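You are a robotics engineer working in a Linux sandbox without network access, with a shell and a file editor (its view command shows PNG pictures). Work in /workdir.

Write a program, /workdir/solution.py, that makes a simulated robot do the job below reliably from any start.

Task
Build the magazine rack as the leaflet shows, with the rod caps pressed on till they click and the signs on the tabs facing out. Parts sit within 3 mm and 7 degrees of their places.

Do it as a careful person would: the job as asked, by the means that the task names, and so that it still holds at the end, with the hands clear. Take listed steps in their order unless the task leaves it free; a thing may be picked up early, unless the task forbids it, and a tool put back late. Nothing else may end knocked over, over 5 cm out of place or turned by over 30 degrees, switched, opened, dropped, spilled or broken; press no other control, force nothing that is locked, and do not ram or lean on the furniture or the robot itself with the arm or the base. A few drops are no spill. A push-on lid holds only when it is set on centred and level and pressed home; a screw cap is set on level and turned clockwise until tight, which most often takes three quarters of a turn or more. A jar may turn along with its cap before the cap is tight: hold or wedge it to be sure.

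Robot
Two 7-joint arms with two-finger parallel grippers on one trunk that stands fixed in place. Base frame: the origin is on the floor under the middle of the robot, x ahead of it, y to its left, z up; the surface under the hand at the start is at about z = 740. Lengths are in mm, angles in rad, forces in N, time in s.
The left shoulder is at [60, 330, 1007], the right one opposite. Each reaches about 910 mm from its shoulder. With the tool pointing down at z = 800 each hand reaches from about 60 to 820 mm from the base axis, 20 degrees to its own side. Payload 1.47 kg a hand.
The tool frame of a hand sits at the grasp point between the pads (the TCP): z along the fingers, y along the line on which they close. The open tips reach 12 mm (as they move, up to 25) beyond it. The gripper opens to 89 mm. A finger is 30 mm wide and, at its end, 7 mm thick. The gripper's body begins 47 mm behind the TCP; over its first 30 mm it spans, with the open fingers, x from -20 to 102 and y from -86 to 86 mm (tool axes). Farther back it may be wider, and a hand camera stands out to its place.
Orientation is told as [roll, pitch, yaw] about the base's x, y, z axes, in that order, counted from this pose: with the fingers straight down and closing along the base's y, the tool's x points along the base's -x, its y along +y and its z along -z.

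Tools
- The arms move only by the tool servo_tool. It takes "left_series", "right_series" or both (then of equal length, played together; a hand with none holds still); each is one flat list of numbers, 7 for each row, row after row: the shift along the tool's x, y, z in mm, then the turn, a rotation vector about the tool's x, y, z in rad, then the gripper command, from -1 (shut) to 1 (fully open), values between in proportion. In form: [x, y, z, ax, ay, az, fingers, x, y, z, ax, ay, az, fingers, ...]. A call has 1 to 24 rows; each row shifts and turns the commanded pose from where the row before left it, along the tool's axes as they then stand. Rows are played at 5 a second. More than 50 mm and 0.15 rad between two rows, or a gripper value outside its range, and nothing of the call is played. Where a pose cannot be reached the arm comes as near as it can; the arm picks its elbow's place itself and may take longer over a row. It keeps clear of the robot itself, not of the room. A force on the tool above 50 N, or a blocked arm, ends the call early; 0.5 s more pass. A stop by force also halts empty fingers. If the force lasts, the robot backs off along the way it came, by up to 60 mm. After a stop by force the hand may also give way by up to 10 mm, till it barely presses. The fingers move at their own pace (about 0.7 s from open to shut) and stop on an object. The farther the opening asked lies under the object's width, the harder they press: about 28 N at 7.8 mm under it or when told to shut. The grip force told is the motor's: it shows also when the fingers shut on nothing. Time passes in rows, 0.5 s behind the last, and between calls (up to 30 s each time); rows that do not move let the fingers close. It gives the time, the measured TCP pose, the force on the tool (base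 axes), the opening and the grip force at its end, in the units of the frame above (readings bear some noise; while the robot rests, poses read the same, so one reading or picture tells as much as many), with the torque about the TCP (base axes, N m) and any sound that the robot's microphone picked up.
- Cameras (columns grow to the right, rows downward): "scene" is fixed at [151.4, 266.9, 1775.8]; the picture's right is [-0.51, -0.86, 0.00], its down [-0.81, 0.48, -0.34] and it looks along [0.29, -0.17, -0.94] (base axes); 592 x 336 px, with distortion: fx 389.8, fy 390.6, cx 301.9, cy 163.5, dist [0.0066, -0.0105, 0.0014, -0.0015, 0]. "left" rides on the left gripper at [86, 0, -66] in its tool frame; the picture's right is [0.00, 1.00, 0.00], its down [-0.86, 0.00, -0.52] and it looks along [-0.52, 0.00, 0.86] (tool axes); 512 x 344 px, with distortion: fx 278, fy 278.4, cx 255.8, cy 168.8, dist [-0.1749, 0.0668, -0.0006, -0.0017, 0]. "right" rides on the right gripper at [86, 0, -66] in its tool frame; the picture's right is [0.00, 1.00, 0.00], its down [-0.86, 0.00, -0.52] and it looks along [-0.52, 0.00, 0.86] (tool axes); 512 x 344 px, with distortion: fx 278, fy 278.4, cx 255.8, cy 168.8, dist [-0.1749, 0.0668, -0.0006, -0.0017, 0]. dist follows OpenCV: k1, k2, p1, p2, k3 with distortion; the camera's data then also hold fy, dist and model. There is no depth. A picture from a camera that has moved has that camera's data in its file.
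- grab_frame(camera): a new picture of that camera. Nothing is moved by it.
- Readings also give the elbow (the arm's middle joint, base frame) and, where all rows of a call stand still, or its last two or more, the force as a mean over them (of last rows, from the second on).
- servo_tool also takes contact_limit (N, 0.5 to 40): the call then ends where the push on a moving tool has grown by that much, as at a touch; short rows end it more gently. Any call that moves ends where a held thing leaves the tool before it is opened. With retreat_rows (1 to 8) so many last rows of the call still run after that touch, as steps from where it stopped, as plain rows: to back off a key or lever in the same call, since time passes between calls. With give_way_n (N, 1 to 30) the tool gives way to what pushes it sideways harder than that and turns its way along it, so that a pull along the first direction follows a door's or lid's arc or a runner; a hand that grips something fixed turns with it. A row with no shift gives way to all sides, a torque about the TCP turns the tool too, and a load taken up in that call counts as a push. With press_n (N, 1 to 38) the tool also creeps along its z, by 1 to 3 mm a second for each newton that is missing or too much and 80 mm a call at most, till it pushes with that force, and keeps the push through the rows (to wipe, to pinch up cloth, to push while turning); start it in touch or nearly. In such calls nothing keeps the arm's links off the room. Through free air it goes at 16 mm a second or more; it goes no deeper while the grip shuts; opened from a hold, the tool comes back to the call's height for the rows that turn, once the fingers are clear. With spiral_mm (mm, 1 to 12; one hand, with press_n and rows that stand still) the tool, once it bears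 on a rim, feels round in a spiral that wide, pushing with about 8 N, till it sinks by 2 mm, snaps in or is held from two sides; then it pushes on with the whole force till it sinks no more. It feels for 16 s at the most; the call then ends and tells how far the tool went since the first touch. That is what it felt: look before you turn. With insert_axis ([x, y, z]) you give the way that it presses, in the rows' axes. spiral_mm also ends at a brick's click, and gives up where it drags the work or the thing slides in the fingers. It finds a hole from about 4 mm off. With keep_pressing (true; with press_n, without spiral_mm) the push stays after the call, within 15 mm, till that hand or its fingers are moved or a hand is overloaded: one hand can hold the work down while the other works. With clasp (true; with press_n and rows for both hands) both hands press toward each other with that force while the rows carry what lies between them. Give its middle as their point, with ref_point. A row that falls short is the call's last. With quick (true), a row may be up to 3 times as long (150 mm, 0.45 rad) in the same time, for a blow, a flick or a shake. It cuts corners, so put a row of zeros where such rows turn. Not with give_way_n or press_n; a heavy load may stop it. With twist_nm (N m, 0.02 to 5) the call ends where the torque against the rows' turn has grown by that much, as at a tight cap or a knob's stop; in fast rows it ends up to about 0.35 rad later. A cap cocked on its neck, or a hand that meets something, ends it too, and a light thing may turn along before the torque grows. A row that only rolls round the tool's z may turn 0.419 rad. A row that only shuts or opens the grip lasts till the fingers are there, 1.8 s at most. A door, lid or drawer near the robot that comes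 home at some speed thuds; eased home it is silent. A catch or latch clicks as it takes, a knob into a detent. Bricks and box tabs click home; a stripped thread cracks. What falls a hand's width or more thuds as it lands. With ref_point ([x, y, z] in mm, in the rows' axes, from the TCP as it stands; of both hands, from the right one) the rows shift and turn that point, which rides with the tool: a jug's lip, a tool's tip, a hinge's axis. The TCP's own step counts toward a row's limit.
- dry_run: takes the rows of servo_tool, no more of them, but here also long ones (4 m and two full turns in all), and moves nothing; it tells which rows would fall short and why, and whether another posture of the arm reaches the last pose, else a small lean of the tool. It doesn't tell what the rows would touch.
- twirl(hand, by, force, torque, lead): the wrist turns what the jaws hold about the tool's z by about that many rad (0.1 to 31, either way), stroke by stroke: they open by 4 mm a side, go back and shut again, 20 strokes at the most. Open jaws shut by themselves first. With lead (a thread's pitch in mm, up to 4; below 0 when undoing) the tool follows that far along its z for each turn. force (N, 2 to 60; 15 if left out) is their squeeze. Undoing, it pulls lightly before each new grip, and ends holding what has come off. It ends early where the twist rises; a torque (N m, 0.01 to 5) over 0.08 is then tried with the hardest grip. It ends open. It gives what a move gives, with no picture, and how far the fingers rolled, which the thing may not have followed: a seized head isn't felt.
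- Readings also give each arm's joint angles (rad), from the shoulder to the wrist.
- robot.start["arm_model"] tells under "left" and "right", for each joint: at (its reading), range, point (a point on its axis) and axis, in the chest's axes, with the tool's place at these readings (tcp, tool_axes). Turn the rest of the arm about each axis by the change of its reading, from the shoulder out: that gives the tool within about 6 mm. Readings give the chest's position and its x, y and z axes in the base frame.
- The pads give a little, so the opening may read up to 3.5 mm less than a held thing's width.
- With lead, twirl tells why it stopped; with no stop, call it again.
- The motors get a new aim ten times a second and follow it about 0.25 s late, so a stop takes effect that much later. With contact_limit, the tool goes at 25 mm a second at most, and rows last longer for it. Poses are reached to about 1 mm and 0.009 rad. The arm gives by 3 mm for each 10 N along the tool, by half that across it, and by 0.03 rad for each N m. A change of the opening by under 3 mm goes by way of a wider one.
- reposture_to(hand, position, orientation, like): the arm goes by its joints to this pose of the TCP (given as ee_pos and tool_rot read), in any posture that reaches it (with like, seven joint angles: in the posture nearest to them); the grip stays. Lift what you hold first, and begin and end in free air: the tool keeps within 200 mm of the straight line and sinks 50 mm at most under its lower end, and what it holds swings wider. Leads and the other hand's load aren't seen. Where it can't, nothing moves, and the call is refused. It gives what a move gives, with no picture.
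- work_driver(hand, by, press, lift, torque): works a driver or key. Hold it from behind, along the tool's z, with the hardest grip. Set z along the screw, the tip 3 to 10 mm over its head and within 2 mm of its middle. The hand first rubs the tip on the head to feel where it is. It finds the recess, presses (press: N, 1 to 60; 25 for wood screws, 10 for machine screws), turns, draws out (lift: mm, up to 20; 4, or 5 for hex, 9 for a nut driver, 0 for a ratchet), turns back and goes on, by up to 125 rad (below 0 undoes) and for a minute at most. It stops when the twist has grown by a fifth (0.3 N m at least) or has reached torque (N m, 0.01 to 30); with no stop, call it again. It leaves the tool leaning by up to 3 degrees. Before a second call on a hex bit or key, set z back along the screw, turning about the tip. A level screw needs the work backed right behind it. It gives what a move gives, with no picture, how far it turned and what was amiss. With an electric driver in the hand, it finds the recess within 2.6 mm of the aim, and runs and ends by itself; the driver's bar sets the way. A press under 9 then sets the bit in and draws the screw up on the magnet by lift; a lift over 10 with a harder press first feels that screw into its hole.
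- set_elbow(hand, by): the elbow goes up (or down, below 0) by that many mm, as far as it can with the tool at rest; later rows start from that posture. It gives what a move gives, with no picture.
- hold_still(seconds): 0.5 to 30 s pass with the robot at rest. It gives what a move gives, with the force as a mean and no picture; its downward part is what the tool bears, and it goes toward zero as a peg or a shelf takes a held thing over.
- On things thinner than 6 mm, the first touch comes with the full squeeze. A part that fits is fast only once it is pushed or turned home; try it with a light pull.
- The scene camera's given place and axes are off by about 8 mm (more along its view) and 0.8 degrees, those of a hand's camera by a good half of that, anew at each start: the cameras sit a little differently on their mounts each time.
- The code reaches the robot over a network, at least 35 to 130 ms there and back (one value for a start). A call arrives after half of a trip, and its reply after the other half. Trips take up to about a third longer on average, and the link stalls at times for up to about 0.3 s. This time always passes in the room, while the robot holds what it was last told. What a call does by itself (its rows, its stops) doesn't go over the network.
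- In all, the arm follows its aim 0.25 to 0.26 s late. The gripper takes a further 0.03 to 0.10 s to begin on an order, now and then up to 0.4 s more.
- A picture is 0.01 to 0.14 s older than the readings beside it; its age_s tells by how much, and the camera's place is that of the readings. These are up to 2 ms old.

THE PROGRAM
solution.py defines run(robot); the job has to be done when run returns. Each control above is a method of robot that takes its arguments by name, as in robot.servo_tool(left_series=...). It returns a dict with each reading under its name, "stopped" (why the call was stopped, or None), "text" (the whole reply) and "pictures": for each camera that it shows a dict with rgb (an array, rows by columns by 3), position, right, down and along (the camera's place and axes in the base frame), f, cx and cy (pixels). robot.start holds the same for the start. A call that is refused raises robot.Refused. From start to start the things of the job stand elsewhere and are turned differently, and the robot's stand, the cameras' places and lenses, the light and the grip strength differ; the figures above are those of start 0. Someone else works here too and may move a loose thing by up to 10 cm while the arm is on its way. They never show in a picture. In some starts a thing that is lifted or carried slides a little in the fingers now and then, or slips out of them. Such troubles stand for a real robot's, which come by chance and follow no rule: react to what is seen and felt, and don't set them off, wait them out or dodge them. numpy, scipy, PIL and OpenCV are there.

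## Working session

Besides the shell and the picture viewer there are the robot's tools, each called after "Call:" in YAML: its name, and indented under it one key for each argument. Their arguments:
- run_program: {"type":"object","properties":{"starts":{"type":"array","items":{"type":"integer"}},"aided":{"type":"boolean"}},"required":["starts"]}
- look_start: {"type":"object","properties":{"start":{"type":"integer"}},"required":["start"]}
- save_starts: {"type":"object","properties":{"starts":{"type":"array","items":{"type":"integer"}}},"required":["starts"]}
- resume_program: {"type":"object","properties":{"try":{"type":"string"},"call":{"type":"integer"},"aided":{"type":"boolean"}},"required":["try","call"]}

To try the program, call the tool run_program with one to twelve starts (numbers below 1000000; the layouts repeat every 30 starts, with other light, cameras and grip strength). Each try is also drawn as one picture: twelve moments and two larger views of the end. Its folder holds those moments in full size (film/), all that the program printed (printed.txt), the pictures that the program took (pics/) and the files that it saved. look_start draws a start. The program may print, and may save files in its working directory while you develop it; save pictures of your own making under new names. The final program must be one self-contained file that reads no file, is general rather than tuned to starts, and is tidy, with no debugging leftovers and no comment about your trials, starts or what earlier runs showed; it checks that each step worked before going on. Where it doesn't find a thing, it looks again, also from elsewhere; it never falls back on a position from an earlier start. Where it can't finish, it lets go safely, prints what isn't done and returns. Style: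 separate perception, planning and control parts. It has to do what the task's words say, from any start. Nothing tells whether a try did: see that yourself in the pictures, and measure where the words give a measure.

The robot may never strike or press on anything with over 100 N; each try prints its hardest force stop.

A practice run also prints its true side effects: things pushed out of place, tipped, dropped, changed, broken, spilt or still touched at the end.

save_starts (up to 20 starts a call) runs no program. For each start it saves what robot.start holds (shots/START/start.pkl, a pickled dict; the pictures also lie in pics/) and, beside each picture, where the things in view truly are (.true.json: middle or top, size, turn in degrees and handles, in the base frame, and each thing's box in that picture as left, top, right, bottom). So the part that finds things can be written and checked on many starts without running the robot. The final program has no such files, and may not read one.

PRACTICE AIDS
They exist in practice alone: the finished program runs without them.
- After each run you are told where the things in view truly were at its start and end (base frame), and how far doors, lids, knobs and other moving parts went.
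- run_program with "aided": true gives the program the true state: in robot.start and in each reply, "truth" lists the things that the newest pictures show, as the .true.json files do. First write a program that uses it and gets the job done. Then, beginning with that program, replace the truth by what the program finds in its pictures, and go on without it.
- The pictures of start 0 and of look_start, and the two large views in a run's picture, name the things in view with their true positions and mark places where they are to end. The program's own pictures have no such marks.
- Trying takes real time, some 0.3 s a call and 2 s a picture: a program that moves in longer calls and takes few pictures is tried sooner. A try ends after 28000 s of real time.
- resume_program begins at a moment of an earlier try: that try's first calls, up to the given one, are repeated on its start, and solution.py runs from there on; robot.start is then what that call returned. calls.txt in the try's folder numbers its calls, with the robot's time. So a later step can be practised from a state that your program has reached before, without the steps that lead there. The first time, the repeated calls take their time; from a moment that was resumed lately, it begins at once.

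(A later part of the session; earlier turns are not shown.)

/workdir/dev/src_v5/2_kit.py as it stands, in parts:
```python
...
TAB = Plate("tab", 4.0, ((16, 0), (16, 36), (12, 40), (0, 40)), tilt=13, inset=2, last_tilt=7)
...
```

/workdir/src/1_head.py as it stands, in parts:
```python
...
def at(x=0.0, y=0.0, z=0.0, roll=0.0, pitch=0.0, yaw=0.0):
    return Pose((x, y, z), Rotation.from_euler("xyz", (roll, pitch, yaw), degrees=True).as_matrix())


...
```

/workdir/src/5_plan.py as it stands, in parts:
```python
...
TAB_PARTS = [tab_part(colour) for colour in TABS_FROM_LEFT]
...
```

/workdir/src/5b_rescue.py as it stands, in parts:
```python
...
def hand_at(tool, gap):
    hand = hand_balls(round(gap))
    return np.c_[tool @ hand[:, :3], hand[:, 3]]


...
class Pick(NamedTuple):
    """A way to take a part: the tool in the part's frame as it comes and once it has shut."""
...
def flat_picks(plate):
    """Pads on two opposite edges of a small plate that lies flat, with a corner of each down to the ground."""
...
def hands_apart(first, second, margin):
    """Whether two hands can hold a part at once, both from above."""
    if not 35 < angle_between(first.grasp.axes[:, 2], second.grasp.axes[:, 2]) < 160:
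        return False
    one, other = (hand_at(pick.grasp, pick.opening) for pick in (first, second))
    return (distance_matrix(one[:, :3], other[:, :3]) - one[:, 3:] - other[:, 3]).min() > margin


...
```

```bash
cd /workdir && python3 - <<'E'
p='/workdir/src/5b_rescue.py'; s=open(p).read()
s=s.replace('''    one, other = (hand_at(pick.grasp, pick.opening) for pick in (first, second))
''','''    one, other = (np.r_[hand_at(pick.grasp, pick.opening), hand_at(pick.grasp, pick.width)] for pick in (first, second))
''')
open(p,'w').write(s)
E
cat > /tmp/t3.py <<'E'
exec(open('dev/off.py').read())
import warnings; warnings.simplefilter('ignore')
part=TAB_PARTS[0]
for lift in (4,6):
  take=Pick(part.grasp@at(z=-lift),part.grasp@at(z=-lift),32,46)
  for k in flat_picks(TAB):
    one, other = (np.r_[hand_at(pick.grasp, pick.opening), hand_at(pick.grasp, pick.width)] for pick in (k, take))
    D=distance_matrix(one[:, :3], other[:, :3]) - one[:, 3:] - other[:, 3]; i,j=np.unravel_index(D.argmin(),D.shape)
    if D.min()>-4: print(lift,k.width,(k.grasp@(0,0,24.8)).round(),k.grasp.axes[:,2],k.grasp.axes[:,0],round(D.min(),1),one[i],other[j])
E
python3 /tmp/t3.py | cut -c1-200
```

```text
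4 40 [ 8.  5. 20.] [ 0.5  -0.87 -0.  ] [0.87 0.5  0.  ] -3.7 [16.97 15.04 43.25  3.25] [22.25 16.68 45.15  6.25]
4 40 [ 8.  5. 20.] [ 0.5  -0.87 -0.  ] [-0.87 -0.5  -0.  ] -3.7 [16.97 15.04 43.25  3.25] [22.25 16.68 45.15  6.25]
4 32 [ 0. -1. -1.] [ 0. -1. -0.] [ 0.  0. -1.] 5.6 [19.25 11.35 11.25  3.25] [19.25 14.62 22.87  3.25]
4 40 [-8.  5. 20.] [-0.5  -0.87 -0.  ] [-0.87  0.5  -0.  ] -3.7 [-16.97  15.04  43.25   3.25] [-22.25  16.68  45.15   6.25]
4 40 [-8.  5. 20.] [-0.5  -0.87 -0.  ] [ 0.87 -0.5   0.  ] -3.7 [-16.97  15.04  43.25   3.25] [-22.25  16.68  45.15   6.25]
4 32 [-0. -6. 18.] [0.   0.87 0.5 ] [ 0.   -0.5   0.87] -0.5 [-19.25 -15.04  26.97   3.25] [-19.25  -9.25  28.38   3.25]
4 32 [-0. -6. 18.] [0.   0.87 0.5 ] [-0.    0.5  -0.87] -0.5 [-19.25 -15.04  26.97   3.25] [-19.25  -9.25  28.38   3.25]
4 40 [-19.  -5.  20.] [-0.5   0.87 -0.  ] [-0.87 -0.5   0.  ] -1.7 [-17.37  -8.91  43.25   3.25] [-22.25  -2.96  42.32   6.25]
4 40 [-19.  -5.  20.] [-0.5   0.87 -0.  ] [ 0.87  0.5  -0.  ] -1.7 [-17.37  -8.91  43.25   3.25] [-22.25  -2.96  42.32   6.25]
4 40 [-10.  -2.  20.] [-0.26  0.97 -0.  ] [-0.97 -0.26  0.  ] -3.3 [-20.48  -8.79  43.25   3.25] [-22.25  -2.96  42.32   6.25]
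4 40 [-10.  -2.  20.] [-0.26  0.97 -0.  ] [ 0.97  0.26 -0.  ] -3.3 [-20.48  -8.79  43.25   3.25] [-22.25  -2.96  42.32   6.25]
4 40 [-8. -5. 20.] [-0.5   0.87 -0.  ] [-0.87 -0.5   0.  ] 3.5 [-16.97 -15.04  43.25   3.25] [-19.25  -7.12  37.64   3.25]
4 40 [-8. -5. 20.] [-0.5   0.87 -0.  ] [ 0.87  0.5  -0.  ] 3.5 [-16.97 -15.04  43.25   3.25] [-19.25  -7.12  37.64   3.25]
4 40 [ 0.  2. 20.] [ 0.  1. -0.] [-1.  0.  0.] 0.6 [12.25 -1.85 43.25  3.25] [22.25 -2.96 42.32  6.25]
4 40 [ 0.  2. 20.] [ 0.  1. -0.] [ 1. -0. -0.] 0.6 [12.25 -1.85 43.25  3.25] [22.25 -2.96 42.32  6.25]
4 40 [ 0. -2. 20.] [-0.26  0.97 -0.  ] [-0.97 -0.26  0.  ] -0.8 [14.   -5.51 43.25  3.25] [22.25 -2.96 42.32  6.25]
4 40 [ 0. -2. 20.] [-0.26  0.97 -0.  ] [ 0.97  0.26 -0.  ] -0.8 [14.   -5.51 43.25  3.25] [22.25 -2.96 42.32  6.25]
4 40 [ 2. -5. 20.] [-0.5   0.87 -0.  ] [-0.87 -0.5   0.  ] -2.5 [15.83 -5.53 43.25  3.25] [22.25 -2.96 42.32  6.25]
4 40 [ 2. -5. 20.] [-0.5   0.87 -0.  ] [ 0.87  0.5  -0.  ] -2.5 [15.83 -5.53 43.25  3.25] [22.25 -2.96 42.32  6.25]
4 32 [-0.  1. -1.] [ 0.  1. -0.] [-0. -0. -1.] 8.6 [-19.25  -1.85  11.25   3.25] [-19.25   2.68  25.63   3.25]
4 32 [-0.  1. -1.] [ 0.  1. -0.] [0. 0. 1.] 8.6 [-19.25  -1.85  11.25   3.25] [-19.25   2.68  25.63   3.25]
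4 32 [-0. -2. -0.] [ 0.    0.97 -0.26] [-0.   -0.26 -0.97] 7.4 [-19.25 -11.63  14.64   3.25] [-19.25  -9.25  28.38   3.25]
4 32 [-0. -2. -0.] [ 0.    0.97 -0.26] [0.   0.26 0.97] 7.4 [-19.25 -11.63  14.64   3.25] [-19.25  -9.25  28.38   3.25]
4 32 [-0. -6.  1.] [-0.    0.87 -0.5 ] [-0.   -0.5  -0.87] 3.9 [-22.25 -17.28  18.15   6.25] [-19.25  -9.25  28.38   3.25]
4 32 [-0. -6.  1.] [-0.    0.87 -0.5 ] [0.   0.5  0.87] -1.0 [ -9.   -40.57 132.91  16.  ] [ -8.   -16.15 148.56  14.  ]
4 32 [-0.  1. 10.] [ 0.  1. -0.] [-0. -0. -1.] -2.2 [-19.25  -1.85  22.25   3.25] [-19.25  -1.3   26.55   3.25]
4 32 [-0.  1. 10.] [ 0.  1. -0.] [0. 0. 1.] -2.2 [-19.25  -1.85  22.25   3.25] [-19.25  -1.3   26.55   3.25]
4 32 [-0. -2. 11.] [ 0.    0.97 -0.26] [-0.   -0.26 -0.97] -3.0 [-19.25  -5.51  24.     3.25] [-19.25  -5.28  27.47   3.25]
4 32 [-0. -2. 11.] [ 0.    0.97 -0.26] [0.   0.26 0.97] -3.0 [-19.25  -5.51  24.     3.25] [-19.25  -5.28  27.47   3.25]
4 40 [19. -5. 20.] [ 0.5   0.87 -0.  ] [ 0.87 -0.5  -0.  ] -1.7 [17.37 -8.91 43.25  3.25] [22.25 -2.96 42.32  6.25]
4 40 [19. -5. 20.] [ 0.5   0.87 -0.  ] [-0.87  0.5   0.  ] -1.7 [17.37 -8.91 43.25  3.25] [22.25 -2.96 42.32  6.25]
4 40 [10. -2. 20.] [ 0.26  0.97 -0.  ] [ 0.97 -0.26 -0.  ] -3.3 [20.48 -8.79 43.25  3.25] [22.25 -2.96 42.32  6.25]
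4 40 [10. -2. 20.] [ 0.26  0.97 -0.  ] [-0.97  0.26  0.  ] -3.3 [20.48 -8.79 43.25  3.25] [22.25 -2.96 42.32  6.25]
4 40 [ 8. -5. 20.] [ 0.5   0.87 -0.  ] [ 0.87 -0.5  -0.  ] 3.5 [ 16.97 -15.04  43.25   3.25] [19.25 -7.12 37.64  3.25]
4 40 [ 8. -5. 20.] [ 0.5   0.87 -0.  ] [-0.87  0.5   0.  ] 3.5 [ 16.97 -15.04  43.25   3.25] [19.25 -7.12 37.64  3.25]
4 40 [ 0.  2. 20.] [ 0.  1. -0.] [ 1. -0. -0.] 0.6 [12.25 -1.85 43.25  3.25] [22.25 -2.96 42.32  6.25]
4 40 [ 0.  2. 20.] [ 0.  1. -0.] [-1.  0.  0.] 0.6 [12.25 -1.85 43.25  3.25] [22.25 -2.96 42.32  6.25]
4 40 [-0. -2. 20.] [ 0.26  0.97 -0.  ] [ 0.97 -0.26 -0.  ] -0.8 [-14.    -5.51  43.25   3.25] [-22.25  -2.96  42.32   6.25]
4 40 [-0. -2. 20.] [ 0.26  0.97 -0.  ] [-0.97  0.26  0.  ] -0.8 [-14.    -5.51  43.25   3.25] [-22.25  -2.96  42.32   6.25]
4 40 [-2. -5. 20.] [ 0.5   0.87 -0.  ] [ 0.87 -0.5  -0.  ] -2.5 [-15.83  -5.53  43.25   3.25] [-22.25  -2.96  42.32   6.25]
4 40 [-2. -5. 20.] [ 0.5   0.87 -0.  ] [-0.87  0.5   0.  ] -2.5 [-15.83  -5.53  43.25   3.25] [-22.25  -2.96  42.32   6.25]
6 40 [ 8.  5. 20.] [ 0.5  -0.87 -0.  ] [0.87 0.5  0.  ] -3.3 [16.97 15.04 43.25  3.25] [22.25 15.52 40.11  6.25]
6 40 [ 8.  5. 20.] [ 0.5  -0.87 -0.  ] [-0.87 -0.5  -0.  ] -3.3 [16.97 15.04 43.25  3.25] [22.25 15.52 40.11  6.25]
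6 32 [ 0. -1. -1.] [ 0. -1. -0.] [ 0.  0. -1.] 7.4 [22.25 16.85  8.25  6.25] [19.25 15.07 24.82  3.25]
6 32 [ 0. -1. 10.] [ 0. -1. -0.] [ 0.  0. -1.] -3.0 [19.25 11.35 22.25  3.25] [19.25 11.09 25.74  3.25]
6 40 [-8.  5. 20.] [-0.5  -0.87 -0.  ] [-0.87  0.5  -0.  ] -3.3 [-16.97  15.04  43.25   3.25] [-22.25  15.52  40.11   6.25]
6 40 [-8.  5. 20.] [-0.5  -0.87 -0.  ] [ 0.87 -0.5   0.  ] -3.3 [-16.97  15.04  43.25   3.25] [-22.25  15.52  40.11   6.25]
6 32 [-0. -6. 18.] [0.   0.87 0.5 ] [ 0.   -0.5   0.87] 0.6 [-19.25 -15.04  26.97   3.25] [-19.25  -8.8   30.33   3.25]
6 32 [-0. -6. 18.] [0.   0.87 0.5 ] [-0.    0.5  -0.87] 0.6 [-19.25 -15.04  26.97   3.25] [-19.25  -8.8   30.33   3.25]
6 40 [-19.  -5.  20.] [-0.5   0.87 -0.  ] [-0.87 -0.5   0.  ] -1.8 [-17.37  -8.91  43.25   3.25] [-19.25  -6.67  39.59   3.25]
6 40 [-19.  -5.  20.] [-0.5   0.87 -0.  ] [ 0.87  0.5  -0.  ] -1.8 [-17.37  -8.91  43.25   3.25] [-19.25  -6.67  39.59   3.25]
6 40 [-10.  -2.  20.] [-0.26  0.97 -0.  ] [-0.97 -0.26  0.  ] -2.9 [-20.48  -8.79  43.25   3.25] [-22.25  -2.51  44.27   6.25]
6 40 [-10.  -2.  20.] [-0.26  0.97 -0.  ] [ 0.97  0.26 -0.  ] -2.9 [-20.48  -8.79  43.25   3.25] [-22.25  -2.51  44.27   6.25]
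6 40 [-8. -5. 20.] [-0.5   0.87 -0.  ] [-0.87 -0.5   0.  ] 2.8 [-13.44 -13.    43.25   3.25] [-19.25  -6.67  39.59   3.25]
6 40 [-8. -5. 20.] [-0.5   0.87 -0.  ] [ 0.87  0.5  -0.  ] 2.8 [-13.44 -13.    43.25   3.25] [-19.25  -6.67  39.59   3.25]
6 40 [ 0.  2. 20.] [ 0.  1. -0.] [-1.  0.  0.] 0.6 [12.25 -1.85 43.25  3.25] [22.25 -2.51 44.27  6.25]
6 40 [ 0.  2. 20.] [ 0.  1. -0.] [ 1. -0. -0.] 0.6 [12.25 -1.85 43.25  3.25] [22.25 -2.51 44.27  6.25]
6 40 [ 0. -2. 20.] [-0.26  0.97 -0.  ] [-0.97 -0.26  0.  ] -0.7 [14.   -5.51 43.25  3.25] [22.25 -2.51 44.27  6.25]
6 40 [ 0. -2. 20.] [-0.26  0.97 -0.  ] [ 0.97  0.26 -0.  ] -0.7 [14.   -5.51 43.25  3.25] [22.25 -2.51 44.27  6.25]
6 40 [ 2. -5. 20.] [-0.5   0.87 -0.  ] [-0.87 -0.5   0.  ] -2.3 [15.83 -5.53 43.25  3.25] [22.25 -2.51 44.27  6.25]
6 40 [ 2. -5. 20.] [-0.5   0.87 -0.  ] [ 0.87  0.5  -0.  ] -2.3 [15.83 -5.53 43.25  3.25] [22.25 -2.51 44.27  6.25]
6 32 [-0.  1. -1.] [ 0.  1. -0.] [-0. -0. -1.] 10.6 [-19.25  -1.85  11.25   3.25] [-19.25   3.13  27.58   3.25]
6 32 [-0.  1. -1.] [ 0.  1. -0.] [0. 0. 1.] 10.6 [-19.25  -1.85  11.25   3.25] [-19.25   3.13  27.58   3.25]
6 32 [-0. -2. -0.] [ 0.    0.97 -0.26] [-0.   -0.26 -0.97] 9.4 [-19.25 -11.63  14.64   3.25] [-19.25  -8.8   30.33   3.25]
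6 32 [-0. -2. -0.] [ 0.    0.97 -0.26] [0.   0.26 0.97] 9.4 [-19.25 -11.63  14.64   3.25] [-19.25  -8.8   30.33   3.25]
6 32 [-0. -6.  1.] [-0.    0.87 -0.5 ] [-0.   -0.5  -0.87] 5.6 [-22.25 -17.28  18.15   6.25] [-19.25  -8.8   30.33   3.25]
6 32 [-0. -6.  1.] [-0.    0.87 -0.5 ] [0.   0.5  0.87] 0.5 [ -9.   -40.57 132.91  16.  ] [ -8.   -15.7  150.51  14.  ]
6 32 [-0.  1. 10.] [ 0.  1. -0.] [-0. -0. -1.] -0.2 [-19.25  -1.85  22.25   3.25] [-19.25  -0.85  28.5    3.25]
6 32 [-0.  1. 10.] [ 0.  1. -0.] [0. 0. 1.] -0.2 [-19.25  -1.85  22.25   3.25] [-19.25  -0.85  28.5    3.25]
6 32 [-0. -2. 11.] [ 0.    0.97 -0.26] [-0.   -0.26 -0.97] -1.0 [-19.25  -5.51  24.     3.25] [-19.25  -4.83  29.41   3.25]
6 32 [-0. -2. 11.] [ 0.    0.97 -0.26] [0.   0.26 0.97] -1.0 [-19.25  -5.51  24.     3.25] [-19.25  -4.83  29.41   3.25]
6 32 [-0. -6. 12.] [-0.    0.87 -0.5 ] [-0.   -0.5  -0.87] -3.9 [-19.25 -11.02  28.99   3.25] [-19.25  -8.8   30.33   3.25]
6 40 [19. -5. 20.] [ 0.5   0.87 -0.  ] [ 0.87 -0.5  -0.  ] -1.8 [17.37 -8.91 43.25  3.25] [19.25 -6.67 39.59  3.25]
6 40 [19. -5. 20.] [ 0.5   0.87 -0.  ] [-0.87  0.5   0.  ] -1.8 [17.37 -8.91 43.25  3.25] [19.25 -6.67 39.59  3.25]
6 40 [10. -2. 20.] [ 0.26  0.97 -0.  ] [ 0.97 -0.26 -0.  ] -2.9 [20.48 -8.79 43.25  3.25] [22.25 -2.51 44.27  6.25]
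6 40 [10. -2. 20.] [ 0.26  0.97 -0.  ] [-0.97  0.26  0.  ] -2.9 [20.48 -8.79 43.25  3.25] [22.25 -2.51 44.27  6.25]
6 40 [ 8. -5. 20.] [ 0.5   0.87 -0.  ] [ 0.87 -0.5  -0.  ] 2.8 [ 13.44 -13.    43.25   3.25] [19.25 -6.67 39.59  3.25]
6 40 [ 8. -5. 20.] [ 0.5   0.87 -0.  ] [-0.87  0.5   0.  ] 2.8 [ 13.44 -13.    43.25   3.25] [19.25 -6.67 39.59  3.25]
6 40 [ 0.  2. 20.] [ 0.  1. -0.] [ 1. -0. -0.] 0.6 [12.25 -1.85 43.25  3.25] [22.25 -2.51 44.27  6.25]
6 40 [ 0.  2. 20.] [ 0.  1. -0.] [-1.  0.  0.] 0.6 [12.25 -1.85 43.25  3.25] [22.25 -2.51 44.27  6.25]
6 40 [-0. -2. 20.] [ 0.26  0.97 -0.  ] [ 0.97 -0.26 -0.  ] -0.7 [-14.    -5.51  43.25   3.25] [-22.25  -2.51  44.27   6.25]
6 40 [-0. -2. 20.] [ 0.26  0.97 -0.  ] [-0.97  0.26  0.  ] -0.7 [-14.    -5.51  43.25   3.25] [-22.25  -2.51  44.27   6.25]
6 40 [-2. -5. 20.] [ 0.5   0.87 -0.  ] [ 0.87 -0.5  -0.  ] -2.3 [-15.83  -5.53  43.25   3.25] [-22.25  -2.51  44.27   6.25]
6 40 [-2. -5. 20.] [ 0.5   0.87 -0.  ] [-0.87  0.5   0.  ] -2.3 [-15.83  -5.53  43.25   3.25] [-22.25  -2.51  44.27   6.25]
```

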